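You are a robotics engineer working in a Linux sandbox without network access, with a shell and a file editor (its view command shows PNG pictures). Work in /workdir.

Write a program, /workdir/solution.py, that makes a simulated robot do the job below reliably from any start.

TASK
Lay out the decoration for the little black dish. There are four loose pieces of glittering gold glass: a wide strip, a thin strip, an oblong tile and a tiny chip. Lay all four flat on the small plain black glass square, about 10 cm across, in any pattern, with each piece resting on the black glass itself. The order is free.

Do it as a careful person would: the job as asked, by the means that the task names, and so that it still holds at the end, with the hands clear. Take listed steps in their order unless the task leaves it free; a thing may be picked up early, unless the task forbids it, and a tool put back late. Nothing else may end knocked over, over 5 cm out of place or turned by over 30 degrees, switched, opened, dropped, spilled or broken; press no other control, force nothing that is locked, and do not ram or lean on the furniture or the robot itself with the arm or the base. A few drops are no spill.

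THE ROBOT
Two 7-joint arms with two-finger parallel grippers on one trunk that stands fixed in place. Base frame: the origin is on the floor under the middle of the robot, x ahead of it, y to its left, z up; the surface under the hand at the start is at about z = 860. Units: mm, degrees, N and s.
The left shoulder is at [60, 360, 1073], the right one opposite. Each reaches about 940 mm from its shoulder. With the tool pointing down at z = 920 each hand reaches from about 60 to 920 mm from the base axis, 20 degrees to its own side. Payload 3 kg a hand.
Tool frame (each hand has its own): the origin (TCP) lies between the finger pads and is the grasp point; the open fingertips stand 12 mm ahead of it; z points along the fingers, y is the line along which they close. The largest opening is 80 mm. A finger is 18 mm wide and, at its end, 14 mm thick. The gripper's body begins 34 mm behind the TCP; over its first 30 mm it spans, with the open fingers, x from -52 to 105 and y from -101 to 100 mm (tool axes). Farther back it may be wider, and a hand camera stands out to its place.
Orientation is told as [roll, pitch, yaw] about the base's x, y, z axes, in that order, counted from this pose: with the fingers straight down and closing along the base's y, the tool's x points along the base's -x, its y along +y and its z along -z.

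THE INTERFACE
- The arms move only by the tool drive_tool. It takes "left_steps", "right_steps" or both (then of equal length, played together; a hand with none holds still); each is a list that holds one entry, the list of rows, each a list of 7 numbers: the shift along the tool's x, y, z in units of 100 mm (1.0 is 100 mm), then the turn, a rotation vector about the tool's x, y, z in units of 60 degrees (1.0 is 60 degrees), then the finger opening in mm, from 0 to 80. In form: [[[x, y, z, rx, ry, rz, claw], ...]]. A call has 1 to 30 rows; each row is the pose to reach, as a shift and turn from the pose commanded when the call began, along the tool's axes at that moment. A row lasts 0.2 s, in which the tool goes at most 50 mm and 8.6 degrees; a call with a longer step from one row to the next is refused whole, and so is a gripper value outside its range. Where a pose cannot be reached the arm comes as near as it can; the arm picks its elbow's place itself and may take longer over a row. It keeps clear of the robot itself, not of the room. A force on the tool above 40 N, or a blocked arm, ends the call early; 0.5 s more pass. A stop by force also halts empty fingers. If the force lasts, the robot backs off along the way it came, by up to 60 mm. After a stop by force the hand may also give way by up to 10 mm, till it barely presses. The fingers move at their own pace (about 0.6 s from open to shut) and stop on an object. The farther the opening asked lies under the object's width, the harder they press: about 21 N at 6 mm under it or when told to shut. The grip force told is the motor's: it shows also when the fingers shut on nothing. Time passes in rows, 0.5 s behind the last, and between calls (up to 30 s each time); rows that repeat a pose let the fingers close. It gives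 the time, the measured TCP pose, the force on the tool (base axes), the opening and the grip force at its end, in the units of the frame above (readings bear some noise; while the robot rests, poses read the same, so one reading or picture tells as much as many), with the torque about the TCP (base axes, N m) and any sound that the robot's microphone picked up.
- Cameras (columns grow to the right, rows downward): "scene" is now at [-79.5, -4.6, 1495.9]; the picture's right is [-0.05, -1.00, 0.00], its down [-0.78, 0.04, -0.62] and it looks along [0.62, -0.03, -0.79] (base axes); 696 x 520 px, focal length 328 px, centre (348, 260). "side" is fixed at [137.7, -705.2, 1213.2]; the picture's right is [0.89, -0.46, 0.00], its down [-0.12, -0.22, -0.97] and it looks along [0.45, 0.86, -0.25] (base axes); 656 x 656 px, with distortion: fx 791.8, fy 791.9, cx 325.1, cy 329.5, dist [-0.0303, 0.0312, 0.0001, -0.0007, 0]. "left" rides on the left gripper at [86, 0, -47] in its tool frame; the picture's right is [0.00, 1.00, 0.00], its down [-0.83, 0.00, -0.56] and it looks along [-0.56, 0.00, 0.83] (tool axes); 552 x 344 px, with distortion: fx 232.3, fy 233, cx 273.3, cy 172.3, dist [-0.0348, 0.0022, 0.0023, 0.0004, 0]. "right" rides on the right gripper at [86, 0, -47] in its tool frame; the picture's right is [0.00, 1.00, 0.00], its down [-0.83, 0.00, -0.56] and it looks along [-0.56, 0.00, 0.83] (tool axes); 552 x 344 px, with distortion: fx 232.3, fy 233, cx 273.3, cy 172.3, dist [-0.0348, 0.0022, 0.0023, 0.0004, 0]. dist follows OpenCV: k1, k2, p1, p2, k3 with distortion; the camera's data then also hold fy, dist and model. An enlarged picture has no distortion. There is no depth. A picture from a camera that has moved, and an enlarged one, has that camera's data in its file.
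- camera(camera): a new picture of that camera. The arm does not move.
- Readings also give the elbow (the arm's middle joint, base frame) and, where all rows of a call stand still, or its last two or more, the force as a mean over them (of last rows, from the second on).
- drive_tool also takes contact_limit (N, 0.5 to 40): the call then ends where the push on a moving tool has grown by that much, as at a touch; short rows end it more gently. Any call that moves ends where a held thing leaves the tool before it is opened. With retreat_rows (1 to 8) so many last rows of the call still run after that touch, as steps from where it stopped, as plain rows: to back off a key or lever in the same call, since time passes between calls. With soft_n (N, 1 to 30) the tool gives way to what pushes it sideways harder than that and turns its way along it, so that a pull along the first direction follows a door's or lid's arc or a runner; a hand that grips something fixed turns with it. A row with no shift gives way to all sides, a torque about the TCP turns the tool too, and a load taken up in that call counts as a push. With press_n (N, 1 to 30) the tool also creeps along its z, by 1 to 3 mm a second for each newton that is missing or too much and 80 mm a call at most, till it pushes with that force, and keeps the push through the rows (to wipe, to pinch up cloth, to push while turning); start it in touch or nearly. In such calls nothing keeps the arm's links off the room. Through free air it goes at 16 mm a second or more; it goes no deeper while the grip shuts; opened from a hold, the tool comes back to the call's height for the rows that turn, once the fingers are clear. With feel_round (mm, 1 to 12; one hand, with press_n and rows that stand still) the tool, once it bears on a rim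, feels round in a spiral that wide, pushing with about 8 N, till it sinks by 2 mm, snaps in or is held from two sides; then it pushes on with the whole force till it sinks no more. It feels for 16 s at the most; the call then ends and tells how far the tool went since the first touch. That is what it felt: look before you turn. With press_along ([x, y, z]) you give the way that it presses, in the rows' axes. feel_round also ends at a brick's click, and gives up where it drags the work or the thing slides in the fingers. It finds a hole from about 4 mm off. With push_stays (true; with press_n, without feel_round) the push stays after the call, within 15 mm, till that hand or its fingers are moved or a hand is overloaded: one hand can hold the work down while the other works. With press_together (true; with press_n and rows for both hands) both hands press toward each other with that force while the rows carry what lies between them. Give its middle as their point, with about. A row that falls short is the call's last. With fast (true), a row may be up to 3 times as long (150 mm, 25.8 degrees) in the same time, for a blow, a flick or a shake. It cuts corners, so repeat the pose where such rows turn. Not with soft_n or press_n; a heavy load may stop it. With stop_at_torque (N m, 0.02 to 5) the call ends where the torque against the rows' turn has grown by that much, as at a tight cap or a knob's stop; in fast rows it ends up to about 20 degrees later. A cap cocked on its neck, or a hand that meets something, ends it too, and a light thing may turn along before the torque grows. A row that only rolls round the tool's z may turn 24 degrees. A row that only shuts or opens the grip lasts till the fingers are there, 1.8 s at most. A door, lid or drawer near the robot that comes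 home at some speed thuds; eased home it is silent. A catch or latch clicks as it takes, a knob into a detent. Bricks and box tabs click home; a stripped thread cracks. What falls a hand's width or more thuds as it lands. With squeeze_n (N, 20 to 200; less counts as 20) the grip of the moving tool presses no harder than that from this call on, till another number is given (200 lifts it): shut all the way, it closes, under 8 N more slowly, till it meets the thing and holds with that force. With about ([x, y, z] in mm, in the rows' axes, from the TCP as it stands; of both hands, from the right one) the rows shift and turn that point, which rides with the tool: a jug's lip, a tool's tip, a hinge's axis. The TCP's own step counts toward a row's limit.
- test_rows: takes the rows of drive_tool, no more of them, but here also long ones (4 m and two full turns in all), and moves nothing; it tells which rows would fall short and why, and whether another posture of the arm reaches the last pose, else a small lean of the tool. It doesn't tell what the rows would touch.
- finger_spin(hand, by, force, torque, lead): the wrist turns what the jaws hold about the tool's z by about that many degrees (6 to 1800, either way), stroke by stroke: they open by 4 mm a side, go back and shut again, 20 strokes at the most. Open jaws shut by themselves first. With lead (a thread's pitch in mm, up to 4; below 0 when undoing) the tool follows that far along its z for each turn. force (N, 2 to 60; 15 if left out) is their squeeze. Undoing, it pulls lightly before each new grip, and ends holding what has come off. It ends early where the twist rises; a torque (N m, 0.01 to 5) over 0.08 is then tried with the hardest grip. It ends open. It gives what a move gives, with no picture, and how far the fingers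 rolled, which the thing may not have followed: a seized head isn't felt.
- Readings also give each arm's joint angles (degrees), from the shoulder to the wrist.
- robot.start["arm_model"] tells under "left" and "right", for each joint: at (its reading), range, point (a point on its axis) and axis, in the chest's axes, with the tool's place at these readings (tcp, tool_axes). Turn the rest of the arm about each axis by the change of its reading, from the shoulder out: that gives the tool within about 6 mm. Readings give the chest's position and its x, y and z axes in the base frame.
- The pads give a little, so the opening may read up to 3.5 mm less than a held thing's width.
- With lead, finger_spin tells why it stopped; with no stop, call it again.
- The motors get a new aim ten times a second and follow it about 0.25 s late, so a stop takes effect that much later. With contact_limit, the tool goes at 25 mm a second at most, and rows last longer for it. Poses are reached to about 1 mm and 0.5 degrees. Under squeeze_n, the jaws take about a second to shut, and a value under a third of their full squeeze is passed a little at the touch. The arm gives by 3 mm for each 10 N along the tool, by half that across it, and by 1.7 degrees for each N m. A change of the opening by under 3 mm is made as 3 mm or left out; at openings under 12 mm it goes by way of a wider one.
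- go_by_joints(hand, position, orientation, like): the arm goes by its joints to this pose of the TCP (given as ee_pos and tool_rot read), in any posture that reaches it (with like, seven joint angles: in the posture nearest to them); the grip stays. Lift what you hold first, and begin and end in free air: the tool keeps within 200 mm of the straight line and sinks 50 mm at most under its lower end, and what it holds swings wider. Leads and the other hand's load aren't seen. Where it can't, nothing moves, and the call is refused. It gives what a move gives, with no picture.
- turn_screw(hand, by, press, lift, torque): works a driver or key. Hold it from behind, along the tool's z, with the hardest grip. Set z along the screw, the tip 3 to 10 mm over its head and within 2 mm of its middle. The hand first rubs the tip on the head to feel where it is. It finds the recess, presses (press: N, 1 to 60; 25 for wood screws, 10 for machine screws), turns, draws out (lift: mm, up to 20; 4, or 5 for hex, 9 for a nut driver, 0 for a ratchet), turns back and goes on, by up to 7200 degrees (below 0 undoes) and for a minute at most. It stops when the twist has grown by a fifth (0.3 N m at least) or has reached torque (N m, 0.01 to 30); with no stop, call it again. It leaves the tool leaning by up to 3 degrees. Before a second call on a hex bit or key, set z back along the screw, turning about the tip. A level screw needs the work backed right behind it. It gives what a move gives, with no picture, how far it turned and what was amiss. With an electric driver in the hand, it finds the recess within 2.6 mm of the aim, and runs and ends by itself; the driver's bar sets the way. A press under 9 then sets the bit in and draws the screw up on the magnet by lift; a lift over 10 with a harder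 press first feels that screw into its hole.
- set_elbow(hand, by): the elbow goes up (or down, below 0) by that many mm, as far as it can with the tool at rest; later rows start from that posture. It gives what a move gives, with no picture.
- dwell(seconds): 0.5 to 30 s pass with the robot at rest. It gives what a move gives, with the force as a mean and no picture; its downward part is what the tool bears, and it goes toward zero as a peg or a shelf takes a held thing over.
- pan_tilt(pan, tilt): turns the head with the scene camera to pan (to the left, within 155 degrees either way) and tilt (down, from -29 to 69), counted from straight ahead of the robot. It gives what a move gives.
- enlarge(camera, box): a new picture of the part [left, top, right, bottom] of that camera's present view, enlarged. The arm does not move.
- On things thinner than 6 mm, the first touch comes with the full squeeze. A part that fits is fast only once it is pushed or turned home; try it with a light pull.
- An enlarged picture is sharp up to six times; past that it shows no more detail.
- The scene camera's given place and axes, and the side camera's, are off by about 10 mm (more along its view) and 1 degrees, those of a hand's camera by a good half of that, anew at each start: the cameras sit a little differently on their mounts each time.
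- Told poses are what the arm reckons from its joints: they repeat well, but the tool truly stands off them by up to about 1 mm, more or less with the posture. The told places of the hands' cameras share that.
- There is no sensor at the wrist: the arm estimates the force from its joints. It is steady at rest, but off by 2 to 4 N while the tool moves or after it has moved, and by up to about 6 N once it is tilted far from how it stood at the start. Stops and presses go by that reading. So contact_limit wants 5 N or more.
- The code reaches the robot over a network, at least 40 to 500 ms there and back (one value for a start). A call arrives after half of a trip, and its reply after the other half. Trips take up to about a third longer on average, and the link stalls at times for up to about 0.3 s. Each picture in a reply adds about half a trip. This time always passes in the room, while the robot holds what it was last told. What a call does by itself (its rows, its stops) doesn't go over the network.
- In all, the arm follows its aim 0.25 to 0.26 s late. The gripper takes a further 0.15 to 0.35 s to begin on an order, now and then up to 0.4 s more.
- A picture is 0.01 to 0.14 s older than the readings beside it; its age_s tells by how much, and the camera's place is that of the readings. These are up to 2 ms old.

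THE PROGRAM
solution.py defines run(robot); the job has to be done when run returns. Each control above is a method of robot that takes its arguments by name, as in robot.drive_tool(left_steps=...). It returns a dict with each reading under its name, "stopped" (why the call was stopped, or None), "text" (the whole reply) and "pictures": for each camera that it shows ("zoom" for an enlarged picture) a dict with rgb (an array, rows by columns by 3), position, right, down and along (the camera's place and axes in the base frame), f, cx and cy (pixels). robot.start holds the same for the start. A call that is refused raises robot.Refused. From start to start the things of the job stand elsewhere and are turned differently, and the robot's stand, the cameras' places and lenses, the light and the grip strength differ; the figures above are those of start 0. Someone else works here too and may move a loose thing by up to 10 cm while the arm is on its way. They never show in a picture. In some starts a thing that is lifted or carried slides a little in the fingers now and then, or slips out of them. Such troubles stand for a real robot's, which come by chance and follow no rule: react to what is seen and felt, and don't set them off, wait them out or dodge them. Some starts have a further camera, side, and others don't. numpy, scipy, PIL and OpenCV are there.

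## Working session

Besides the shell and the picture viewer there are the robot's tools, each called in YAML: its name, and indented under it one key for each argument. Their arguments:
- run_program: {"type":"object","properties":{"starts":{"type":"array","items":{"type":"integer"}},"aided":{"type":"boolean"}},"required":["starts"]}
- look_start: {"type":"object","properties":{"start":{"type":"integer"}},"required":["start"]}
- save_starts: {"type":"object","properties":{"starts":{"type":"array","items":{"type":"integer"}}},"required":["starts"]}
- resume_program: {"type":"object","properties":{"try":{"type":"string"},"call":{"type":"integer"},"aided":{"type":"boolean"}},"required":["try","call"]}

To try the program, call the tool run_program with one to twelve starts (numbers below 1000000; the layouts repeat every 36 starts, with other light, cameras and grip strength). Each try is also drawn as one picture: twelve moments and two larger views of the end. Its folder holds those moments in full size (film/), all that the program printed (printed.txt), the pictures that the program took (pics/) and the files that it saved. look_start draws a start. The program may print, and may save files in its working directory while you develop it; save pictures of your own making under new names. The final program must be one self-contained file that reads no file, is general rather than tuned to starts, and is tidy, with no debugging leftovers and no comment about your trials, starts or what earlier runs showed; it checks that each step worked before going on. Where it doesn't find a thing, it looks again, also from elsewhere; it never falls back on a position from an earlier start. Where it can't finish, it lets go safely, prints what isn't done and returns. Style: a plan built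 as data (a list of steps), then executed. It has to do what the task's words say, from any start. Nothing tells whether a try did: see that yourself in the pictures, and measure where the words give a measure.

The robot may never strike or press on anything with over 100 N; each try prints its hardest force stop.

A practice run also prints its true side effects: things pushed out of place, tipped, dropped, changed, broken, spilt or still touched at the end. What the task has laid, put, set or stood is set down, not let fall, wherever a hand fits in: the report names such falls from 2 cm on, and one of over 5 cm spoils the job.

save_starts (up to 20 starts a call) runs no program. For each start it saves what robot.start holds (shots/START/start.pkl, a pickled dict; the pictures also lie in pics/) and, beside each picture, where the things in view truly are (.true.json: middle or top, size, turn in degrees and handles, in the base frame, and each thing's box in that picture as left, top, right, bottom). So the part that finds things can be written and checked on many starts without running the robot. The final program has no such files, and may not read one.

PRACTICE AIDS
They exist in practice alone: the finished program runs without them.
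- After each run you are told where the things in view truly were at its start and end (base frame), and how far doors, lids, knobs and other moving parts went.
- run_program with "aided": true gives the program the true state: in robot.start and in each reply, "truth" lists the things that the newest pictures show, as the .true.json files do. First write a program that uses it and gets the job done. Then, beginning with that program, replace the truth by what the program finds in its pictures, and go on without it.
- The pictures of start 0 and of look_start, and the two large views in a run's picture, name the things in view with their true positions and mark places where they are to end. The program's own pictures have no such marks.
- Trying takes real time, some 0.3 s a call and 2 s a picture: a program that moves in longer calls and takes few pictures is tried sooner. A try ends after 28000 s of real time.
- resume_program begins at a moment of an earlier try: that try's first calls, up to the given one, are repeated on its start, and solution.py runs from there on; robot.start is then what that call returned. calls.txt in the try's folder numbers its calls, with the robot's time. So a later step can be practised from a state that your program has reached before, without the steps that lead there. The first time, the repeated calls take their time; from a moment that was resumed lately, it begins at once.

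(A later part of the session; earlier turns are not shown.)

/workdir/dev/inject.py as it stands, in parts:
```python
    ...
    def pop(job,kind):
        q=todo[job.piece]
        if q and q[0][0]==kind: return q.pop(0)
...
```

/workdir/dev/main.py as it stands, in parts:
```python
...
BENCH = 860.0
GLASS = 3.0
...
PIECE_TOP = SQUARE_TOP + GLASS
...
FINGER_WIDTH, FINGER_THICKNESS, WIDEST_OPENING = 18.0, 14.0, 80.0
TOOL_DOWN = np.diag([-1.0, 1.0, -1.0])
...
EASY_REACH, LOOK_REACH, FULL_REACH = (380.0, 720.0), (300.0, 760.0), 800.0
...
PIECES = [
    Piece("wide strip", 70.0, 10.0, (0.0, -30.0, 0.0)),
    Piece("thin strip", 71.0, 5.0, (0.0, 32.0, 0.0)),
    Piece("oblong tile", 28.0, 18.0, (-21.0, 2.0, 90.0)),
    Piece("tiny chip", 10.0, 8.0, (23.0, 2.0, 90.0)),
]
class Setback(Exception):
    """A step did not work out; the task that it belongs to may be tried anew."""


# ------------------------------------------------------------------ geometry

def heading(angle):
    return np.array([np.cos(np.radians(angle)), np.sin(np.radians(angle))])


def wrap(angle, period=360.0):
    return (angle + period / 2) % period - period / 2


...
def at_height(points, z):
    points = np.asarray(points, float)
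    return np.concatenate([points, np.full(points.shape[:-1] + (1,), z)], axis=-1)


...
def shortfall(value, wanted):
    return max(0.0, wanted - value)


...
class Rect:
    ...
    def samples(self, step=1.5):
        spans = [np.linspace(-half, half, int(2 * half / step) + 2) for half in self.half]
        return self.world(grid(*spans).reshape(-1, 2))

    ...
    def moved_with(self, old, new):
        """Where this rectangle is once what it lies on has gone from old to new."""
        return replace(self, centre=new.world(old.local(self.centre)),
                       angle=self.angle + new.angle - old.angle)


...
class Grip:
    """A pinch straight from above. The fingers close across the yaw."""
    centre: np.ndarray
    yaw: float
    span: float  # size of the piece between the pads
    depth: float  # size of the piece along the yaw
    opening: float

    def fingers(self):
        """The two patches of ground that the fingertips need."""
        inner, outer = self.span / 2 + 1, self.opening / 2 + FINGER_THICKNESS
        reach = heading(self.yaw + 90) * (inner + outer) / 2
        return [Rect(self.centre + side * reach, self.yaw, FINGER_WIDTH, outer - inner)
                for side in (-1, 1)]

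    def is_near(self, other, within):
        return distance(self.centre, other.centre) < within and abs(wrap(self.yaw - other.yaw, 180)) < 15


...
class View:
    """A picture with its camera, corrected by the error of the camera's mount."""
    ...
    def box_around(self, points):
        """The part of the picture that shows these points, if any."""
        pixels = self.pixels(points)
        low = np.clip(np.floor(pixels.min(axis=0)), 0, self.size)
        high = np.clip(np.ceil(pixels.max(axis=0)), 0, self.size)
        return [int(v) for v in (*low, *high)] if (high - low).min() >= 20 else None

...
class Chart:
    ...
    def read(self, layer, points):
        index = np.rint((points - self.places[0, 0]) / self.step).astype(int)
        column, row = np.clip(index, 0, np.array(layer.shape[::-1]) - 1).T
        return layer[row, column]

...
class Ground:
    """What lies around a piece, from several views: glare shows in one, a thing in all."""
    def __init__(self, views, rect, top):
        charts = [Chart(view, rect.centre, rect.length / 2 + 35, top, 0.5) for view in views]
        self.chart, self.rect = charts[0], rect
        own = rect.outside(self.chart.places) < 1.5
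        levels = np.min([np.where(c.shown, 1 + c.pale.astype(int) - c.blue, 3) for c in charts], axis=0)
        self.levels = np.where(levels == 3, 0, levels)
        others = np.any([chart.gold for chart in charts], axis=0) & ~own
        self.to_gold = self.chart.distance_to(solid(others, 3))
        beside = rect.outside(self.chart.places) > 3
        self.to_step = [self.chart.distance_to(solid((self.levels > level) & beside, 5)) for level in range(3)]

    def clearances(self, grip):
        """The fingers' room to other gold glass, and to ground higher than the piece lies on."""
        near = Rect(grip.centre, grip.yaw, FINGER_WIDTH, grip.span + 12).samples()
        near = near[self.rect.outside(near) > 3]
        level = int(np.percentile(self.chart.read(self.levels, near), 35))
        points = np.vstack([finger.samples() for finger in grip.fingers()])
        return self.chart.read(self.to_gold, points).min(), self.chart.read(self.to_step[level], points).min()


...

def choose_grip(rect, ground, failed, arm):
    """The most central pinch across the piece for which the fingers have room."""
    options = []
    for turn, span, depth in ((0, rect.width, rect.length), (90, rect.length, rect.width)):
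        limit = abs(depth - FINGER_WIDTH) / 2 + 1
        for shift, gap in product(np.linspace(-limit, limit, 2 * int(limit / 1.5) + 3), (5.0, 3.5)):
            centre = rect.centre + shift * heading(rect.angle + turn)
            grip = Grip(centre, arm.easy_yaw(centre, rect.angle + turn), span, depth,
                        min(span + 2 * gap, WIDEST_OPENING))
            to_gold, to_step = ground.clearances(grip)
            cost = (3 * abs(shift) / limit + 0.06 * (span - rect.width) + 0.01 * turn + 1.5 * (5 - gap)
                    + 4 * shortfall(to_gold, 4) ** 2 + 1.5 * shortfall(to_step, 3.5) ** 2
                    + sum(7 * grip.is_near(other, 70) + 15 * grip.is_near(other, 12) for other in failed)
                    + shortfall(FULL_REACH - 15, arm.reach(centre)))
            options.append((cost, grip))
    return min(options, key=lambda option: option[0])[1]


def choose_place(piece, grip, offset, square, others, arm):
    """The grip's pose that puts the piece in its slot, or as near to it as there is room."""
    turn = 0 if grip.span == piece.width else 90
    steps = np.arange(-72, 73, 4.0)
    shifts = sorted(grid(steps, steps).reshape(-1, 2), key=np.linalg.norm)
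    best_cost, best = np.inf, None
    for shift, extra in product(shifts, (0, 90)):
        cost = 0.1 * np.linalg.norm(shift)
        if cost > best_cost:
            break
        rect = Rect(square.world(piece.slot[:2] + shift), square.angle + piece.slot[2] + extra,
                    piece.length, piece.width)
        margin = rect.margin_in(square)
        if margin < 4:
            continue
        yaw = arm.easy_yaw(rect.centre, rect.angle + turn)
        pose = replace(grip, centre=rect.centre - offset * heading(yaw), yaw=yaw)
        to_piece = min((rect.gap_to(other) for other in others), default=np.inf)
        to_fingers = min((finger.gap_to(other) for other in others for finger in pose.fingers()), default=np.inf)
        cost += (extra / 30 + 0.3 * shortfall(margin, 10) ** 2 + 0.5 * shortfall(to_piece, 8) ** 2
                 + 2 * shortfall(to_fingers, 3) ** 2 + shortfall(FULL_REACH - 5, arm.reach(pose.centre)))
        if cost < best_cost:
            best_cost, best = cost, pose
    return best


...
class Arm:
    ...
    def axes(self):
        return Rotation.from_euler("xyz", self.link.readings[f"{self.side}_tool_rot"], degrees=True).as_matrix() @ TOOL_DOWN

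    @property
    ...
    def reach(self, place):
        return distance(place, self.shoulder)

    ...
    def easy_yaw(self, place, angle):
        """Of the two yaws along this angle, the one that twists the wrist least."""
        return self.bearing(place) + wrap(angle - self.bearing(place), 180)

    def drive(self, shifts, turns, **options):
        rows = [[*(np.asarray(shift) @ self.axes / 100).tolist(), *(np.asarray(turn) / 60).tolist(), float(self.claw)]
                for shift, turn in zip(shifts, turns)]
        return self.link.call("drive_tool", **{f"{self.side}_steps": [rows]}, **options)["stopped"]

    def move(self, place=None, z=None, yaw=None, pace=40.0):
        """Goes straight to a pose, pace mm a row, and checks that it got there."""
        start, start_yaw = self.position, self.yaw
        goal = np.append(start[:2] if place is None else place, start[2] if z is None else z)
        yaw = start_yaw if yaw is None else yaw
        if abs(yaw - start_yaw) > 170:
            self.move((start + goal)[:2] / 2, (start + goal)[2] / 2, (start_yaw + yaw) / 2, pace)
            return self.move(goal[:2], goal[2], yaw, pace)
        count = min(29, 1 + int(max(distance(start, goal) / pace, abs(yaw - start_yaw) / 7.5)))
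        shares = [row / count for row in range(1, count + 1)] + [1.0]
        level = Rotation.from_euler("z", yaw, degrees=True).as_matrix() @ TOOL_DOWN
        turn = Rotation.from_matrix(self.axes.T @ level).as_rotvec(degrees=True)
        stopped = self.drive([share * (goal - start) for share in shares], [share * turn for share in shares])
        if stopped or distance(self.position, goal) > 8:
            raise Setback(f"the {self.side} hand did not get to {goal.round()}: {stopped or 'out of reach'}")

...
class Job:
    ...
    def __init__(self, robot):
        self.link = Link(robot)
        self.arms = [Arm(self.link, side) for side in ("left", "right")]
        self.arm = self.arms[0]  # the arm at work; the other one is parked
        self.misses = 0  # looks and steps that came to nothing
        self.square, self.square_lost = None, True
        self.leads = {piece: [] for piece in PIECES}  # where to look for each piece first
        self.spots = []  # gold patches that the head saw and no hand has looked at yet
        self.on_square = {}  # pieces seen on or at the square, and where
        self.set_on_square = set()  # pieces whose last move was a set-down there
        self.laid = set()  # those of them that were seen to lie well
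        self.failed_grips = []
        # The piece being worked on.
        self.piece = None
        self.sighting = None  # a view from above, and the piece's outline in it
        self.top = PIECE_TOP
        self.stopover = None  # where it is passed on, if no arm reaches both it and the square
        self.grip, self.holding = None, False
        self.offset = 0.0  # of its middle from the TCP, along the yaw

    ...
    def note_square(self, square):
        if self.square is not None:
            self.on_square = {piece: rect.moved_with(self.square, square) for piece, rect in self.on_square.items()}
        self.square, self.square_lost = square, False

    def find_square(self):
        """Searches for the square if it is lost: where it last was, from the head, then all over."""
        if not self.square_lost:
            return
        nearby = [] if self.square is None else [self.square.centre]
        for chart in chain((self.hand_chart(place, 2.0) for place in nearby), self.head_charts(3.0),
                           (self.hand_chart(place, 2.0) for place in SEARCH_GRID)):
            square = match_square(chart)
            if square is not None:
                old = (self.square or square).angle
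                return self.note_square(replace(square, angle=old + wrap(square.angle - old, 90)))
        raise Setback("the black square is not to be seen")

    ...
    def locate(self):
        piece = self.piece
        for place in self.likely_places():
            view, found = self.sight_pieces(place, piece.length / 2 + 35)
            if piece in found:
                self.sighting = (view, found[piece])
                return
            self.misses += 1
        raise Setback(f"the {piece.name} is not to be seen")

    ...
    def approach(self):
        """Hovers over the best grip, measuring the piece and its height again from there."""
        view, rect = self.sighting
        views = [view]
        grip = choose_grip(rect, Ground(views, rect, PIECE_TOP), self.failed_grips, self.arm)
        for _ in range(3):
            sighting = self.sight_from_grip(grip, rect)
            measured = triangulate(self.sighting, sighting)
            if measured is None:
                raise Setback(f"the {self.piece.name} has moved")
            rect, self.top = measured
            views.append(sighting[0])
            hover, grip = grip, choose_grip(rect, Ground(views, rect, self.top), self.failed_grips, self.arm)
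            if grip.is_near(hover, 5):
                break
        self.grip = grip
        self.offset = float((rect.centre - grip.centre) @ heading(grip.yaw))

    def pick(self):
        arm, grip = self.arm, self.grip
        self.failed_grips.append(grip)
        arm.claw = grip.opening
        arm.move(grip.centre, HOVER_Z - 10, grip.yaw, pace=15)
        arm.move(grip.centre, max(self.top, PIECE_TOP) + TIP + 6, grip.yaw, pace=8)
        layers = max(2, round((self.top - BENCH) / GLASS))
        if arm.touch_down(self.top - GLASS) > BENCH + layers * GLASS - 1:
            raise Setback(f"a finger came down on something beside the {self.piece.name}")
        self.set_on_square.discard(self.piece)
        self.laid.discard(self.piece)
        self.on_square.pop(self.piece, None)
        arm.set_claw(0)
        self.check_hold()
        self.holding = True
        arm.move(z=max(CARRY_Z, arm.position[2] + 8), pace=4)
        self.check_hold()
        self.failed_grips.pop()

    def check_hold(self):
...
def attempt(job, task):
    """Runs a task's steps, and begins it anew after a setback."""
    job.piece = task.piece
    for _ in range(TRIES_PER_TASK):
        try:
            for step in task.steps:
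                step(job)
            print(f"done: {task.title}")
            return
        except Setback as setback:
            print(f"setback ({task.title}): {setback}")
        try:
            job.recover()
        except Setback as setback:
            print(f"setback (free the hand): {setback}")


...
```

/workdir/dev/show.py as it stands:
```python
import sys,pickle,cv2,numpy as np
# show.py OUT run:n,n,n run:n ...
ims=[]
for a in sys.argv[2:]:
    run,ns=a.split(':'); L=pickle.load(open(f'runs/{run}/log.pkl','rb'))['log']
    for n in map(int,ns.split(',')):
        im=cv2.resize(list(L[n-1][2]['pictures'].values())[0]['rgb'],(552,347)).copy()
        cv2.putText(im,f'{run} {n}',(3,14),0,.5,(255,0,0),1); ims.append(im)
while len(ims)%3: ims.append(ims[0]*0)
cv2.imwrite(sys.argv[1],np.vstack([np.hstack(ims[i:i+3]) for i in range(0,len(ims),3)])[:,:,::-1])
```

View /workdir/view/c25.png

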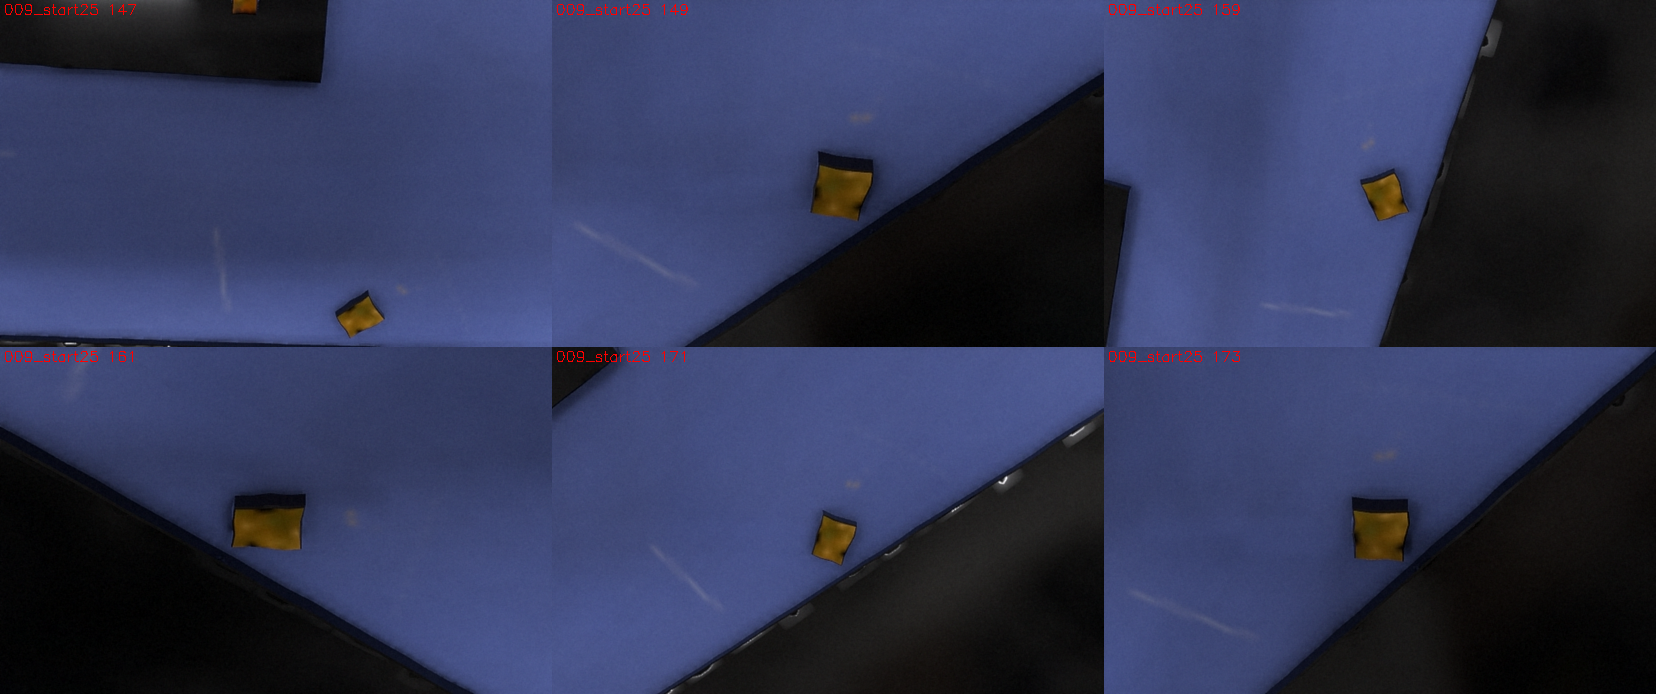

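```bash
cd /workdir && cp dev/main.py dev/main_v2.py && python3 - <<'EOF'
import re
s=open('dev/main.py').read()
def rep(a,b,n=1):
    global s
    assert s.count(a)==n,(a,s.count(a))
    s=s.replace(a,b)

rep('''    """A step did not work out; the task that it belongs to may be tried anew."""
''','''    """A step did not work out; the task that it belongs to may be tried anew."""


class NotFound(Setback):
    """The whole bench was searched in vain; the task waits for the next round."""
''')
rep('''    span: float  # size of the piece between the pads
    depth: float  # size of the piece along the yaw
''','''    span: float  # size of the piece between the pads
''')
rep('''        self.chart, self.rect = charts[0], rect
        own =''','''        self.chart, self.rect = charts[0], rect
        self.layers_below = max(0, round((top - BENCH) / GLASS) - 1)
        own =''')
rep('''        level = int(np.percentile(self.chart.read(self.levels, near), 35))
''','''        level = min(self.layers_below, int(np.percentile(self.chart.read(self.levels, near), 35)))
''')
old=s[s.index('def choose_grip('):s.index('def choose_place(')]
new='''def choose_grip(rect, ground, failed, arm):
    """The most central pinch across the piece for which the fingers have room.

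    Once a pinch has failed, the pads may stand further past the piece's end, and
    a short piece may be taken askew: it turns square to the pads as they close.
    """
    options = []
    for turn in range(0, 180, 10 if failed and rect.length < 2 * FINGER_WIDTH else 90):
        across, skew = abs(wrap(turn, 180)) < 45, abs(wrap(turn, 90))
        span, depth = (rect.width, rect.length) if across else (rect.length, rect.width)
        extent = float(heading(skew) @ (span, depth))
        limit = abs(depth - FINGER_WIDTH) / 2 + (3 if failed else 1)
        for shift, gap in product(np.linspace(-limit, limit, 2 * int(limit / 1.5) + 3), (5.0, 3.5)):
            centre = rect.centre + shift * heading(rect.angle + turn)
            opening = min(extent + 2 * gap, WIDEST_OPENING)
            grip = Grip(centre, arm.easy_yaw(centre, rect.angle + turn), span, opening)
            to_gold, to_step = ground.clearances(grip)
            cost = (3 * abs(shift) / limit + 0.1 * skew + 1.5 * (5 - gap)
                    + (0 if across else 0.9 + 0.06 * (span - rect.width))
                    + 4 * shortfall(to_gold, 4) ** 2 + 1.5 * shortfall(to_step, 3.5) ** 2
                    + sum(7 * grip.is_near(other, 70) + 15 * grip.is_near(other, 12) for other in failed)
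                    + shortfall(FULL_REACH - 15, arm.reach(centre)))
            options.append((cost, grip))
    return min(options, key=lambda option: option[0])[1]


'''
rep(old,new)
rep('''        self.failed_grips = []
''','''        self.failed_grips = {piece: [] for piece in PIECES}
''')
rep('''        views = [view]
        grip = choose_grip(rect, Ground(views, rect, PIECE_TOP), self.failed_grips, self.arm)
''','''        views, failed = [view], self.failed_grips[self.piece]
        grip = choose_grip(rect, Ground(views, rect, PIECE_TOP), failed, self.arm)
''')
rep('''Ground(views, rect, self.top), self.failed_grips, self.arm)''','''Ground(views, rect, self.top), failed, self.arm)''')
rep('''        self.failed_grips.append(grip)
''','''        self.failed_grips[self.piece].append(grip)  # until it has proved good
''')
rep('''        self.failed_grips.pop()
''','''        self.failed_grips[self.piece].clear()
''')
rep('''raise Setback("the black square is not to be seen")''','''raise NotFound("the black square is not to be seen")''')
rep('''raise Setback(f"the {piece.name} is not to be seen")''','''raise NotFound(f"the {piece.name} is not to be seen")''')
rep('''        except Setback as setback:
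            print(f"setback ({task.title}): {setback}")
        try:
''','''        except NotFound as setback:
            print(f"put off ({task.title}): {setback}")
            return
        except Setback as setback:
            print(f"setback ({task.title}): {setback}")
        try:
''')
rep('''        return Rotation.from_euler("xyz", self.link.readings[f"{self.side}_tool_rot"], degrees=True).as_matrix() @ TOOL_DOWN
''','''        angles = self.link.readings[f"{self.side}_tool_rot"]
        return Rotation.from_euler("xyz", angles, degrees=True).as_matrix() @ TOOL_DOWN
''')
open('dev/main.py','w').write(s)
EOF
grep -n "depth" dev/main.py | head -20; awk 'length>115' dev/main.py; cat dev/offline4.py; python3 -m pyflakes dev/main.py 2>&1 | head
```

```text
202:        depth = np.maximum(ahead[..., 2], 1.0)
203:        x, y = np.clip(ahead[..., 0] / depth, -3, 3), np.clip(ahead[..., 1] / depth, -3, 3)
476:        span, depth = (rect.width, rect.length) if across else (rect.length, rect.width)
477:        extent = float(heading(skew) @ (span, depth))
478:        limit = abs(depth - FINGER_WIDTH) / 2 + (3 if failed else 1)
633:            depths = np.linspace(0, fall, int(np.clip(fall, 2, 30)) + 1)[1:]
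634:            stopped = self.drive(np.outer(depths, [0, 0, -1]), np.zeros((len(depths), 3)), contact_limit=limit)
        rows = [[*(np.asarray(shift) @ self.axes / 100).tolist(), *(np.asarray(turn) / 60).tolist(), float(self.claw)]
            whole = View({**self.lens, **pose, "position": self.position + self.axes @ self.lens_offset}, self.mount)
            self.on_square = {piece: rect.moved_with(self.square, square) for piece, rect in self.on_square.items()}
        return choose_place(self.piece, self.grip, self.offset, self.square, list(self.on_square.values()), self.arm)
import sys,pickle,re; sys.path.insert(0,'dev')
from main import *
class A:
    def __init__(s,side): s.shoulder=np.array(SHOULDERS[side])
    reach=Arm.reach; bearing=Arm.bearing; easy_yaw=Arm.easy_yaw
for run in sys.argv[1:]:
    L=pickle.load(open(f'runs/{run}/log.pkl','rb'))['log']
    txt=open(f'runs/{run}/trace.txt').read().splitlines()
    mounts={}; views=[]; k=0
    for i,l in enumerate(txt):
        m=re.match(r"  (\d+) (enlarge|camera) \{'camera': '(left|right)'",l)
        if m:
            n,cam=int(m[1]),m[3]; pic=list(L[n-1][2]['pictures'].values())[0]
            d=[x[2] for x in L[:n] if x[0]=='drive_tool'][-1]
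            axes=Rotation.from_euler('xyz',d[cam+'_tool_rot'],degrees=True).as_matrix()@TOOL_DOWN
            views.append(View(pic,mounts.get(cam,np.zeros(6)),(np.array(d[cam+'_ee_pos']),axes,d[cam+'_opening'])))
        if 'solve_mount' in l: mounts[cam]=np.array(re.search(r'\(\[(.*?)\]',l)[1].split(),float)
        if 'triangulate (R' in l and 'choose_grip' in txt[i+1] and k<4:
            m=re.search(r'R\(\[(.*?)\],(.*?)\), (.*?)\)',l); span=float(re.search(r'span (.*?),',txt[i+1])[1])
            p=next(p for p in PIECES if span in (p.width,)) if span!=70 else PIECES[0]
            if 'TOUCH' not in ''.join(txt[i:i+8]): continue
            rect=Rect(np.array(m[1].split(),float),float(m[2]),p.length,p.width); k+=1
            gs=[choose_grip(rect,Ground(v,rect,866),[],A(cam)) for v in ([views[-2]],views[-2:])]
            print(run,p.name,[(round(float(rect.local(g.centre)[0]),1),g.span,g.opening) for g in gs])
python3.13: No module named pyflakes
```

```bash
cd /workdir && python3 - <<'EOF'
s=open('dev/main.py').read()
def rep(a,b,n=1):
    global s
    assert s.count(a)==n,(a,s.count(a))
    s=s.replace(a,b)
rep('''        rows = [[*(np.asarray(shift) @ self.axes / 100).tolist(), *(np.asarray(turn) / 60).tolist(), float(self.claw)]
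                for shift, turn in zip(shifts, turns)]
''','''        """Plays rows of shifts (base axes) and turns (tool axes); tells why it stopped, if it did."""
        rows = np.column_stack([shifts @ self.axes / 100, turns / 60, np.full(len(shifts), self.claw)]).tolist()
''')
rep('''        stopped = self.drive([share * (goal - start) for share in shares], [share * turn for share in shares])
''','''        stopped = self.drive(np.outer(shares, goal - start), np.outer(shares, turn))
''')
rep('''            whole = View({**self.lens, **pose, "position": self.position + self.axes @ self.lens_offset}, self.mount)
            box = whole.box_around(at_height(area.samples(10), z))
''','''            pose["position"] = self.position + self.axes @ self.lens_offset
            box = View({**self.lens, **pose}, self.mount).box_around(at_height(area.samples(10), z))
''')
rep('''        if self.square is not None:
            self.on_square = {piece: rect.moved_with(self.square, square) for piece, rect in self.on_square.items()}
''','''        self.on_square = {piece: rect.moved_with(self.square, square) for piece, rect in self.on_square.items()}
''')
rep('''        return choose_place(self.piece, self.grip, self.offset, self.square, list(self.on_square.values()), self.arm)
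''','''        others = list(self.on_square.values())
        return choose_place(self.piece, self.grip, self.offset, self.square, others, self.arm)
''')
open('dev/main.py','w').write(s)
EOF
cat > dev/cfgB.py <<'EOF'
def INJECT(p,rng):
    if p.length<30: yield ('drop','sheet',rng.uniform(0,3))
    else:
        k=rng.integers(3)
        yield [('square',rng.uniform(60,100),rng.uniform(0,360),rng.uniform(-25,25)),('gone',rng.uniform(50,100),rng.uniform(0,360)),('slide',rng.uniform(15,25),rng.choice([0,180]))][k]
EOF
cat dev/main.py dev/recorder.py dev/inject.py dev/cfgB.py > solution.py && python3 -c "import solution" && echo ok
```

```text
ok
```

run_program:
  starts: [25,30,21,22,26,27]
  aided: true

```text
start 25: the program ran to its end; ended at 279 s after 179 calls; force stops 0; side effects: none; picture: runs/010_start25/film.png
truly, at the start (base frame, mm): wide dichroic glass strip middle [669.0, 35.0, 864.0], turned -5.0 degrees; black glass square middle [465.0, -83.0, 861.0], turned 86.0 degrees; thin dichroic glass strip middle [725.0, 65.0, 864.0], turned 45.0 degrees; dichroic glass tile middle [713.0, 87.0, 864.0], turned -123.0 degrees; small dichroic glass chip middle [713.0, 67.0, 864.0], turned 166.0 degrees; white glass square middle [635.0, -385.0, 861.0], turned -88.0 degrees; big black glass sheet middle [714.0, -57.0, 861.0], turned -90.0 degrees; long clear glass sheet middle [909.0, 157.0, 864.0], turned 53.0 degrees; clear glass strip middle [700.0, 545.0, 869.0], turned -87.0 degrees; gridded cutting board middle [720.0, 545.0, 864.0], turned -90.0 degrees; big white glass sheet middle [826.0, -179.0, 864.0], turned -90.0 degrees; clear glass square middle [635.0, -505.0, 861.0], turned -93.0 degrees; glass scoring wheel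 middle [914.0, 470.0, 868.0], turned -82.0 degrees; marker pen middle [965.0, 430.0, 869.0], turned -78.0 degrees
truly, at the end (base frame, mm): wide dichroic glass strip middle [464.0, -114.0, 864.0], turned -4.0 degrees; black glass square middle [465.0, -83.0, 861.0], turned 87.0 degrees; thin dichroic glass strip middle [467.0, -50.0, 864.0], turned -3.0 degrees; dichroic glass tile middle [444.0, -83.0, 864.0], turned 87.0 degrees; small dichroic glass chip middle [489.0, -79.0, 864.0], turned 85.0 degrees; clear glass square middle [635.0, -505.0, 861.0], turned -93.0 degrees; fused white glass blank middle [622.0, -755.0, 863.0], turned -92.0 degrees; white glass square middle [635.0, -385.0, 861.0], turned -88.0 degrees; clear glass strip middle [700.0, 545.0, 869.0], turned -87.0 degrees
INJECT ('slide', 17.42311142617341, np.int64(0))
setback (lay the wide strip): the wide strip does not lie free on the square
done: lay the wide strip
INJECT ('gone', 75.38290794776803, 74.2894806545858)
setback (lay the thin strip): the fingers do not hold the thin strip by its edges
done: lay the thin strip
INJECT ('drop', 'sheet', 1.3475704667009138) [573.  -0.]
setback (lay the oblong tile): injected slip
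done: lay the oblong tile
INJECT ('drop', 'sheet', 1.117699656991306) [574. -26.]
setback (lay the tiny chip): injected slip
setback (lay the tiny chip): the fingers do not hold the tiny chip by its edges
done: lay the tiny chip
done: take the hands away
all four pieces lie flat on the black square
calls 179

start 30: the program ran to its end; ended at 274 s after 153 calls; force stops 0; side effects: none; picture: runs/010_start30/film.png
truly, at the start (base frame, mm): wide dichroic glass strip middle [764.0, -77.0, 864.0], turned 98.0 degrees; black glass square middle [503.0, 173.0, 861.0], turned -143.0 degrees; thin dichroic glass strip middle [725.0, -35.0, 864.0], turned 45.0 degrees; dichroic glass tile middle [713.0, -13.0, 864.0], turned -123.0 degrees; small dichroic glass chip middle [713.0, -33.0, 864.0], turned 166.0 degrees; big black glass sheet middle [714.0, -157.0, 861.0], turned -90.0 degrees; clear glass strip middle [700.0, 445.0, 869.0], turned -87.0 degrees; gridded cutting board middle [720.0, 445.0, 864.0], turned -90.0 degrees; big white glass sheet middle [826.0, -279.0, 864.0], turned -90.0 degrees; white glass square middle [635.0, -485.0, 861.0], turned -88.0 degrees
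truly, at the end (base frame, mm): wide dichroic glass strip middle [522.0, 149.0, 864.0], turned 37.0 degrees; black glass square middle [503.0, 173.0, 861.0], turned -143.0 degrees; thin dichroic glass strip middle [484.0, 198.0, 864.0], turned 37.0 degrees; dichroic glass tile middle [486.0, 161.0, 864.0], turned -52.0 degrees; small dichroic glass chip middle [521.0, 188.0, 864.0], turned 130.0 degrees; clear glass square middle [635.0, -605.0, 861.0], turned -93.0 degrees; white glass square middle [635.0, -485.0, 861.0], turned -88.0 degrees; measuring jug middle [645.0, 765.0, 932.0], turned -90.0 degrees
INJECT ('square', 91.84553140603853, 35.420721923803086, -5.003851252081716)
done: lay the wide strip
INJECT ('square', 97.64194905150204, 12.334013395020719, 11.123137509136697)
done: lay the thin strip
INJECT ('drop', 'sheet', 1.277032140954823) [637.  45.]
setback (lay the oblong tile): injected slip
done: lay the oblong tile
INJECT ('drop', 'sheet', 1.611191035913114) [645.  46.]
setback (lay the tiny chip): injected slip
setback (lay the tiny chip): the fingers do not hold the tiny chip by its edges
done: lay the tiny chip
done: take the hands away
all four pieces lie flat on the black square
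calls 153

start 21: the program ran to its end; ended at 702 s after 374 calls; force stops 0; side effects: dichro chip tipped; picture: runs/010_start21/film.png
truly, at the start (base frame, mm): wide dichroic glass strip middle [582.0, -256.0, 864.0], turned 99.0 degrees; black glass square middle [361.0, 168.0, 861.0], turned -13.0 degrees; thin dichroic glass strip middle [675.0, -85.0, 864.0], turned 45.0 degrees; dichroic glass tile middle [663.0, -63.0, 864.0], turned -123.0 degrees; small dichroic glass chip middle [663.0, -83.0, 864.0], turned 166.0 degrees; big black glass sheet middle [664.0, -207.0, 861.0], turned -90.0 degrees; big white glass sheet middle [776.0, -329.0, 864.0], turned -90.0 degrees; white glass square middle [585.0, -535.0, 861.0], turned -88.0 degrees; clear glass strip middle [650.0, 395.0, 869.0], turned -87.0 degrees; gridded cutting board middle [670.0, 395.0, 864.0], turned -90.0 degrees; turquoise frit jar lid middle [850.0, -525.0, 965.0], turned -152.0 degrees; turquoise frit jar middle [850.0, -525.0, 915.0], turned -152.0 degrees; long clear glass sheet middle [859.0, 7.0, 864.0], turned 53.0 degrees; narrow glue brush middle [925.0, -199.0, 864.0], turned -92.0 degrees; glass scoring wheel middle [864.0, 320.0, 868.0], turned -82.0 degrees; teaspoon middle [755.0, -590.0, 867.0], turned -87.0 degrees
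truly, at the end (base frame, mm): wide dichroic glass strip middle [391.0, 162.0, 864.0], turned 76.0 degrees; black glass square middle [361.0, 168.0, 861.0], turned -13.0 degrees; thin dichroic glass strip middle [330.0, 174.0, 864.0], turned 76.0 degrees; dichroic glass tile middle [355.0, 147.0, 864.0], turned 77.0 degrees; small dichroic glass chip middle [583.0, 7.0, 861.0], turned 133.0 degrees; measuring jug middle [595.0, 715.0, 932.0], turned -90.0 degrees; white glass square middle [585.0, -535.0, 861.0], turned -88.0 degrees; clear glass square middle [585.0, -655.0, 861.0], turned -93.0 degrees; glass grinder plug middle [570.0, 894.0, 938.0], turned 0.0 degrees; clear glass strip middle [650.0, 395.0, 869.0], turned -87.0 degrees
truly, parts that move: running pliers handle turns from 0 (shut) to 13 (open) degrees: 13 at the start, 13 to 13 on the way, 13 at the end; spray bottle trigger turns from 0 (shut) to 20 (open) degrees: -0 at the start, -0 to -0 on the way, -0 at the end; grinder switch turns from -13 (shut) to 13 (open) degrees: -13 at the start, -13 to -13 on the way, -13 at the end; grinder eye shield turns from 0 (shut) to 85 (open) degrees: -0 at the start, -0 to -0 on the way, -0 at the end
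INJECT ('gone', 76.92913173785246, 170.43869317953923)
setback (lay the wide strip): the fingers do not hold the wide strip by its edges
done: lay the wide strip
INJECT ('slide', 16.777809216275756, np.int64(180))
setback (lay the thin strip): the thin strip does not lie free on the square
done: lay the thin strip
INJECT ('drop', 'sheet', 2.905312370759195) [576.  -3.]
setback (lay the oblong tile): injected slip
setback (lay the oblong tile): the fingers do not hold the oblong tile by its edges
done: lay the oblong tile
INJECT ('drop', 'sheet', 0.20178622987264871) [580.  -6.]
setback (lay the tiny chip): injected slip
put off (lay the tiny chip): the tiny chip is not to be seen
put off (lay the tiny chip): the tiny chip is not to be seen
put off (lay the tiny chip): the tiny chip is not to be seen
done: take the hands away
not done: tiny chip
calls 374

start 22: the program ran to its end; ended at 810 s after 447 calls; force stops 0; side effects: none; picture: runs/010_start22/film.png
truly, at the start (base frame, mm): wide dichroic glass strip middle [603.0, -97.0, 864.0], turned 63.0 degrees; black glass square middle [359.0, -99.0, 861.0], turned -29.0 degrees; thin dichroic glass strip middle [675.0, -85.0, 864.0], turned 45.0 degrees; dichroic glass tile middle [663.0, -63.0, 864.0], turned -123.0 degrees; small dichroic glass chip middle [663.0, -83.0, 864.0], turned 166.0 degrees; big black glass sheet middle [664.0, -207.0, 861.0], turned -90.0 degrees; big white glass sheet middle [776.0, -329.0, 864.0], turned -90.0 degrees; white glass square middle [585.0, -535.0, 861.0], turned -88.0 degrees; clear glass strip middle [650.0, 395.0, 869.0], turned -87.0 degrees; gridded cutting board middle [670.0, 395.0, 864.0], turned -90.0 degrees; turquoise frit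 jar lid middle [850.0, -525.0, 965.0], turned -152.0 degrees; glass scoring wheel middle [864.0, 320.0, 868.0], turned -82.0 degrees; turquoise frit jar middle [850.0, -525.0, 915.0], turned -152.0 degrees; clear glass square middle [585.0, -655.0, 861.0], turned -93.0 degrees
truly, at the end (base frame, mm): wide dichroic glass strip middle [386.0, -114.0, 864.0], turned 61.0 degrees; black glass square middle [359.0, -99.0, 861.0], turned -29.0 degrees; thin dichroic glass strip middle [329.0, -83.0, 864.0], turned 60.0 degrees; dichroic glass tile middle [524.0, -86.0, 861.0], turned -74.0 degrees; small dichroic glass chip middle [524.0, -87.0, 864.0], turned 160.0 degrees; measuring jug middle [595.0, 715.0, 932.0], turned -90.0 degrees; white glass square middle [585.0, -535.0, 861.0], turned -88.0 degrees; clear glass square middle [585.0, -655.0, 861.0], turned -93.0 degrees; clear glass strip middle [650.0, 395.0, 869.0], turned -87.0 degrees
truly, parts that move: running pliers handle turns from 0 (shut) to 13 (open) degrees: 13 at the start, 13 to 13 on the way, 13 at the end; spray bottle trigger turns from 0 (shut) to 20 (open) degrees: -0 at the start, -0 to -0 on the way, -0 at the end; grinder switch turns from -13 (shut) to 13 (open) degrees: -13 at the start, -13 to -13 on the way, -13 at the end; grinder eye shield turns from 0 (shut) to 85 (open) degrees: -0 at the start, -0 to -0 on the way, -0 at the end
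INJECT ('square', 64.27536156441676, 263.48896682162496, -7.629207507222656)
done: lay the wide strip
INJECT ('square', 64.3604936715155, 61.38811373344727, -10.335753390265163)
setback (lay the thin strip): the black square is no longer where it was
done: lay the thin strip
INJECT ('drop', 'sheet', 0.4424842747681146) [525. -86.]
setback (lay the oblong tile): injected slip
setback (lay the oblong tile): the fingers do not hold the oblong tile by its edges
setback (lay the oblong tile): the fingers do not hold the oblong tile by its edges
setback (lay the oblong tile): the fingers do not hold the oblong tile by its edges
INJECT ('drop', 'sheet', 2.4959247553112553) [523. -80.]
setback (lay the tiny chip): injected slip
put off (lay the tiny chip): the tiny chip is not to be seen
setback (lay the oblong tile): the fingers do not hold the oblong tile by its edges
setback (lay the oblong tile): the fingers do not hold the oblong tile by its edges
setback (lay the oblong tile): the fingers do not hold the oblong tile by its edges
setback (lay the oblong tile): the fingers do not hold the oblong tile by its edges
put off (lay the tiny chip): the tiny chip is not to be seen
setback (lay the oblong tile): the fingers do not hold the oblong tile by its edges
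setback (lay the oblong tile): the fingers do not hold the oblong tile by its edges
setback (lay the oblong tile): the fingers do not hold the oblong tile by its edges
setback (lay the oblong tile): the fingers do not hold the oblong tile by its edges
put off (lay the tiny chip): the tiny chip is not to be seen
done: take the hands away
not done: oblong tile, tiny chip
calls 447

start 26: the program ran to its end; ended at 642 s after 386 calls; force stops 0; side effects: dichro chip tipped; picture: runs/010_start26/film.png
truly, at the start (base frame, mm): wide dichroic glass strip middle [540.0, -208.0, 864.0], turned 63.0 degrees; black glass square middle [312.0, 174.0, 861.0], turned 68.0 degrees; thin dichroic glass strip middle [625.0, -35.0, 864.0], turned 45.0 degrees; dichroic glass tile middle [613.0, -13.0, 864.0], turned -123.0 degrees; small dichroic glass chip middle [613.0, -33.0, 864.0], turned 166.0 degrees; big black glass sheet middle [614.0, -157.0, 861.0], turned -90.0 degrees; big white glass sheet middle [726.0, -279.0, 864.0], turned -90.0 degrees; white glass square middle [535.0, -485.0, 861.0], turned -88.0 degrees; clear glass strip middle [600.0, 445.0, 869.0], turned -87.0 degrees; long clear glass sheet middle [809.0, 57.0, 864.0], turned 53.0 degrees; gridded cutting board middle [620.0, 445.0, 864.0], turned -90.0 degrees; turquoise frit jar lid middle [800.0, -475.0, 965.0], turned -152.0 degrees; glass scoring wheel middle [814.0, 370.0, 868.0], turned -82.0 degrees; marker pen middle [865.0, 330.0, 869.0], turned -78.0 degrees; turquoise frit jar middle [800.0, -475.0, 915.0], turned -152.0 degrees; narrow glue brush middle [875.0, -149.0, 864.0], turned -92.0 degrees
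truly, at the end (base frame, mm): wide dichroic glass strip middle [339.0, 160.0, 864.0], turned 68.0 degrees; black glass square middle [313.0, 174.0, 861.0], turned 68.0 degrees; thin dichroic glass strip middle [281.0, 185.0, 864.0], turned 68.0 degrees; dichroic glass tile middle [301.0, 155.0, 864.0], turned 67.0 degrees; small dichroic glass chip middle [509.0, 51.0, 861.0], turned -122.0 degrees; clear glass square middle [535.0, -605.0, 861.0], turned -93.0 degrees; measuring jug middle [545.0, 765.0, 932.0], turned -90.0 degrees; white glass square middle [535.0, -485.0, 861.0], turned -88.0 degrees; clear glass strip middle [600.0, 445.0, 869.0], turned -87.0 degrees; gridded cutting board middle [620.0, 445.0, 864.0], turned -90.0 degrees; fused white glass blank middle [522.0, -855.0, 863.0], turned -92.0 degrees; grinder switch middle [685.0, 760.0, 899.0], turned to -13.0 degrees (shut -13.0, open 13.0); teaspoon middle [705.0, -540.0, 867.0], turned -87.0 degrees
truly, parts that move: grinder switch turns from -13 (shut) to 13 (open) degrees: -13 at the start, -13 to -13 on the way, -13 at the end; running pliers handle turns from 0 (shut) to 13 (open) degrees: 13 at the start, 13 to 13 on the way, 13 at the end; spray bottle trigger turns from 0 (shut) to 20 (open) degrees: -0 at the start, -0 to -0 on the way, -0 at the end
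INJECT ('slide', 15.42059928609168, np.int64(0))
setback (lay the wide strip): the wide strip does not lie free on the square
done: lay the wide strip
INJECT ('slide', 17.65987178174394, np.int64(180))
setback (lay the thin strip): the thin strip does not lie free on the square
done: lay the thin strip
INJECT ('drop', 'sheet', 0.36182280133032163) [506.  44.]
setback (lay the oblong tile): injected slip
done: lay the oblong tile
INJECT ('drop', 'sheet', 2.363130894014979) [510.  46.]
setback (lay the tiny chip): injected slip
put off (lay the tiny chip): the tiny chip is not to be seen
put off (lay the tiny chip): the tiny chip is not to be seen
put off (lay the tiny chip): the tiny chip is not to be seen
done: take the hands away
not done: tiny chip
calls 386

start 27: the program ran to its end; ended at 249 s after 156 calls; force stops 0; side effects: none; picture: runs/010_start27/film.png
truly, at the start (base frame, mm): wide dichroic glass strip middle [516.0, -41.0, 864.0], turned 103.0 degrees; black glass square middle [366.0, 23.0, 861.0], turned -129.0 degrees; thin dichroic glass strip middle [625.0, 15.0, 864.0], turned 45.0 degrees; dichroic glass tile middle [613.0, 37.0, 864.0], turned -123.0 degrees; small dichroic glass chip middle [613.0, 17.0, 864.0], turned 166.0 degrees; big black glass sheet middle [614.0, -107.0, 861.0], turned -90.0 degrees; big white glass sheet middle [726.0, -229.0, 864.0], turned -90.0 degrees; turquoise frit jar lid middle [800.0, -425.0, 965.0], turned -152.0 degrees; white glass square middle [535.0, -435.0, 861.0], turned -88.0 degrees; turquoise frit jar middle [800.0, -425.0, 915.0], turned -152.0 degrees; long clear glass sheet middle [809.0, 107.0, 864.0], turned 53.0 degrees; clear glass strip middle [600.0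, 495.0, 869.0], turned -87.0 degrees; gridded cutting board middle [620.0, 495.0, 864.0], turned -90.0 degrees; teaspoon middle [705.0, -490.0, 867.0], turned -87.0 degrees; narrow glue brush middle [875.0, -99.0, 864.0], turned -92.0 degrees; vanilla frit jar lid middle [785.0, -530.0, 945.0], turned -85.0 degrees
truly, at the end (base frame, mm): wide dichroic glass strip middle [390.0, 4.0, 864.0], turned 51.0 degrees; black glass square middle [366.0, 23.0, 861.0], turned -129.0 degrees; thin dichroic glass strip middle [341.0, 44.0, 864.0], turned -129.0 degrees; dichroic glass tile middle [350.0, 6.0, 864.0], turned 142.0 degrees; small dichroic glass chip middle [379.0, 41.0, 864.0], turned 139.0 degrees; clear glass square middle [535.0, -555.0, 861.0], turned -93.0 degrees; white glass square middle [535.0, -435.0, 861.0], turned -88.0 degrees; clear glass strip middle [600.0, 495.0, 869.0], turned -87.0 degrees; measuring jug middle [545.0, 815.0, 932.0], turned -90.0 degrees; fused white glass blank middle [522.0, -805.0, 863.0], turned -92.0 degrees; gridded cutting board middle [620.0, 495.0, 864.0], turned -90.0 degrees; frit cup middle [715.0, -635.0, 888.0], turned -90.0 degrees; teaspoon middle [705.0, -490.0, 867.0], turned -87.0 degrees
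INJECT ('gone', 55.94431309465177, 210.52940008553327)
setback (lay the wide strip): the fingers do not hold the wide strip by its edges
done: lay the wide strip
INJECT ('square', 79.317302232567, 37.12034717372986, -0.6568448138169742)
done: lay the thin strip
INJECT ('drop', 'sheet', 1.24615236010705) [474.  21.]
setback (lay the oblong tile): injected slip
done: lay the oblong tile
INJECT ('drop', 'sheet', 1.8602815125279717) [473.  32.]
setback (lay the tiny chip): injected slip
done: lay the tiny chip
done: take the hands away
all four pieces lie flat on the black square
calls 156
```

```bash
cd /workdir && n=$(grep -n "INJECT ('drop'" runs/010_start22/trace.txt | head -1 | cut -d: -f1); sed -n "$n,$((n+85))p" runs/010_start22/trace.txt | grep -v "^  [0-9]* t=.* 9[0-9][0-9]\.[0-9]\] \|^  [0-9]* t=.* 1000\.[0-9]\]" | cut -c1-170
```

```text
INJECT ('drop', 'sheet', 0.4424842747681146) [525. -86.]
  97 t=172.7 left [524.6, -86.0, 887.0] [-0.3, 0.0, -74.9] op=28.2 F=[1.0, 0.7, -1.8]   | 
      TRUTH dichroic glass tile ([525.0, -87.0, 861.0], -74.0, 0)
  98 t=174.4 left [524.7, -86.0, 887.0] [-0.3, 0.0, -74.9] op=0.0 F=[1.2, 0.7, -1.8]   | 
  99 t=175.7 left [485.1, -92.2, 887.1] [0.2, -0.1, -74.8] op=0.0 F=[0.9, 0.2, 0.3]   | 
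setback (lay the oblong tile): injected slip
  100 t=177.4 left [485.2, -92.1, 887.0] [0.2, -0.1, -75.3] op=28.0 F=[1.0, 0.3, -0.1]   | 
  104 enlarge {'camera': 'left', 'box': [206, 57, 350, 177]}
    > find_pieces {oblong tile:R([523.6 -85.1],-75.0)}
    > choose_grip G([523.6 -85.1],-75.0,span 18.0,open 28.0)
  106 enlarge {'camera': 'left', 'box': [191, 150, 372, 272]}
    > find_pieces {oblong tile:R([523.3 -82.8],-74.2)}
    > triangulate (R([524.4 -86.3],-74.2), 862.42)
    > choose_grip G([524.4 -86.3],-74.2,span 18.0,open 28.0)
  108 t=187.1 left [524.4, -86.3, 884.0] [0.1, -0.2, -74.3] op=28.0 F=[0.4, -0.5, 0.5]   | 
  109 t=190.4 left [524.9, -86.1, 874.6] [0.1, 0.1, -74.2] op=28.0 F=[0.5, 0.3, 0.2] TOUCH stopped in row 13 (left hand): fel | 
  110 t=191.9 left [525.0, -86.1, 874.6] [0.1, 0.1, -74.2] op=28.0 F=[0.5, 0.6, 0.3] TOUCH stopped in row 4 (left hand): felt | 
  111 t=193.6 left [525.0, -86.1, 874.6] [0.1, 0.1, -74.2] op=0.0 F=[0.8, 0.7, -0.3]   | 
setback (lay the oblong tile): the fingers do not hold the oblong tile by its edges
  112 t=195.7 left [525.0, -86.1, 874.6] [0.1, 0.1, -74.2] op=28.0 F=[0.8, 0.8, -0.5]   | 
  116 enlarge {'camera': 'left', 'box': [206, 57, 350, 176]}
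    > find_pieces {oblong tile:R([523.5 -85.6],-73.6)}
    > choose_grip G([523.5 -85.6],-3.6,span 28.0,open 42.46775596186747)
  118 enlarge {'camera': 'left', 'box': [168, 135, 373, 279]}
    > find_pieces {oblong tile:R([521.  -86.7],-73.8)}
    > triangulate (R([524.6 -86.8],-73.8), 862.42)
    > choose_grip G([524.6 -86.8],-3.8,span 28.0,open 42.46775596186747)
  120 t=207.2 left [525.3, -86.6, 884.2] [0.4, 0.0, -4.1] op=41.9 F=[-0.6, 1.1, 0.5]   | 
  121 t=211.0 left [525.2, -86.3, 872.0] [0.2, 0.0, -4.2] op=41.9 F=[-0.8, 0.7, -0.7] TOUCH stopped in row 16 (left hand): fel | 
  122 t=212.7 left [525.2, -86.3, 872.1] [0.2, 0.0, -4.2] op=29.9 F=[-0.4, 0.6, -0.7]   | 
setback (lay the oblong tile): the fingers do not hold the oblong tile by its edges
  123 t=214.2 left [525.2, -86.3, 872.1] [0.2, 0.0, -4.2] op=42.9 F=[-0.4, 0.9, -0.6]   | 
  127 enlarge {'camera': 'left', 'box': [207, 58, 351, 177]}
    > find_pieces {oblong tile:R([523.4 -86.7],-73.9)}
    > choose_grip G([523.4 -86.7],16.1,span 28.0,open 38.0)
  129 enlarge {'camera': 'left', 'box': [182, 161, 381, 268]}
    > find_pieces {oblong tile:R([521.  -88.4],-74.1)}
    > triangulate (R([525.2 -86.9],-74.1), 861.58)
    > choose_grip G([525.2 -86.9],15.9,span 28.0,open 38.0)
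  130 t=222.7 left [525.3, -87.1, 899.8] [-0.2, -0.2, 15.8] op=37.9 F=[1.0, 0.6, 0.8]   | 
  131 t=224.0 left [525.3, -87.0, 884.3] [-0.1, 0.3, 15.8] op=37.9 F=[1.3, 0.4, 1.4]   | 
  132 t=227.2 left [525.1, -87.0, 875.0] [-0.1, 0.3, 15.8] op=37.9 F=[1.4, 0.3, 2.0] TOUCH stopped in row 12 (left hand): fel | 
  133 t=228.8 left [525.2, -87.1, 874.9] [-0.3, 0.2, 15.8] op=38.1 F=[1.7, -0.1, 2.0] TOUCH stopped in row 4 (left hand): felt | 
  134 t=230.7 left [525.2, -87.1, 875.0] [0.2, 0.1, 15.8] op=0.0 F=[1.6, -0.1, 1.3]   | 
setback (lay the oblong tile): the fingers do not hold the oblong tile by its edges
  135 t=232.6 left [525.2, -87.1, 875.1] [0.1, 0.0, 15.8] op=38.1 F=[1.4, 0.0, 1.3]   | 
  139 enlarge {'camera': 'left', 'box': [221, 72, 336, 169]}
    > find_pieces {tiny chip:R([663.  -82.5],168.0)}
    > choose_grip G([663.  -82.5],-12.0,span 8.0,open 18.0)
  141 enlarge {'camera': 'left', 'box': [205, 169, 355, 263]}
    > find_pieces {tiny chip:R([662.4 -83. ],168.0)}
    > triangulate (R([663.1 -83.1],168.0), 865.32)
    > choose_grip G([663.1 -83.1],-12.0,span 8.0,open 18.0)
  142 t=244.4 left [662.7, -84.0, 899.4] [0.3, 0.0, -12.0] op=17.9 F=[-1.5, -0.1, -0.4]   | 
  143 t=245.7 left [663.8, -82.7, 884.7] [0.3, -0.1, -12.0] op=17.9 F=[-1.5, 0.4, 0.1]   | 
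  144 t=249.2 left [663.5, -82.9, 874.6] [0.1, 0.2, -12.0] op=17.9 F=[-1.1, 0.4, 0.2] TOUCH stopped in row 14 (left hand): fel | 
  145 t=250.8 left [663.5, -82.9, 874.6] [0.1, 0.2, -12.0] op=6.7 F=[-0.9, 0.4, 0.3]   | 
  146 t=252.6 left [663.6, -82.8, 887.3] [0.0, 0.2, -12.0] op=6.7 F=[-0.6, 0.5, -0.6]   | 
      TRUTH small dichroic glass chip ([663.0, -83.0, 877.0], 166.0, 0)
    > choose_place G([368.5 -77.7],-28.7,span 8.0,open 18.0)
  147 t=254.7 left [522.6, -80.1, 886.6] [0.0, -0.3, -20.4] op=6.7 F=[0.9, 1.5, -0.1]   | 
      TRUTH small dichroic glass chip ([522.0, -80.0, 876.0], 158.0, 0)
INJECT ('drop', 'sheet', 2.4959247553112553) [523. -80.]
  148 t=256.4 left [522.7, -80.1, 886.6] [0.0, -0.4, -20.4] op=17.8 F=[0.6, 1.6, 0.0]   | 
      TRUTH small dichroic glass chip ([523.0, -80.0, 864.0], 161.0, 0)
  149 t=257.9 left [522.7, -80.1, 886.6] [0.0, -0.4, -20.4] op=0.0 F=[0.8, 1.8, 0.0]   | 
  150 t=259.2 left [482.7, -79.7, 886.7] [-0.2, 0.1, -20.4] op=0.0 F=[1.5, 0.2, -0.3]   | 
setback (lay the tiny chip): injected slip
```

```bash
cd /workdir && python3 dev/show.py view/c22.png 010_start22:104,106,116,118,127,129 2>&1 | tail -1
```

```text
(no output)
```

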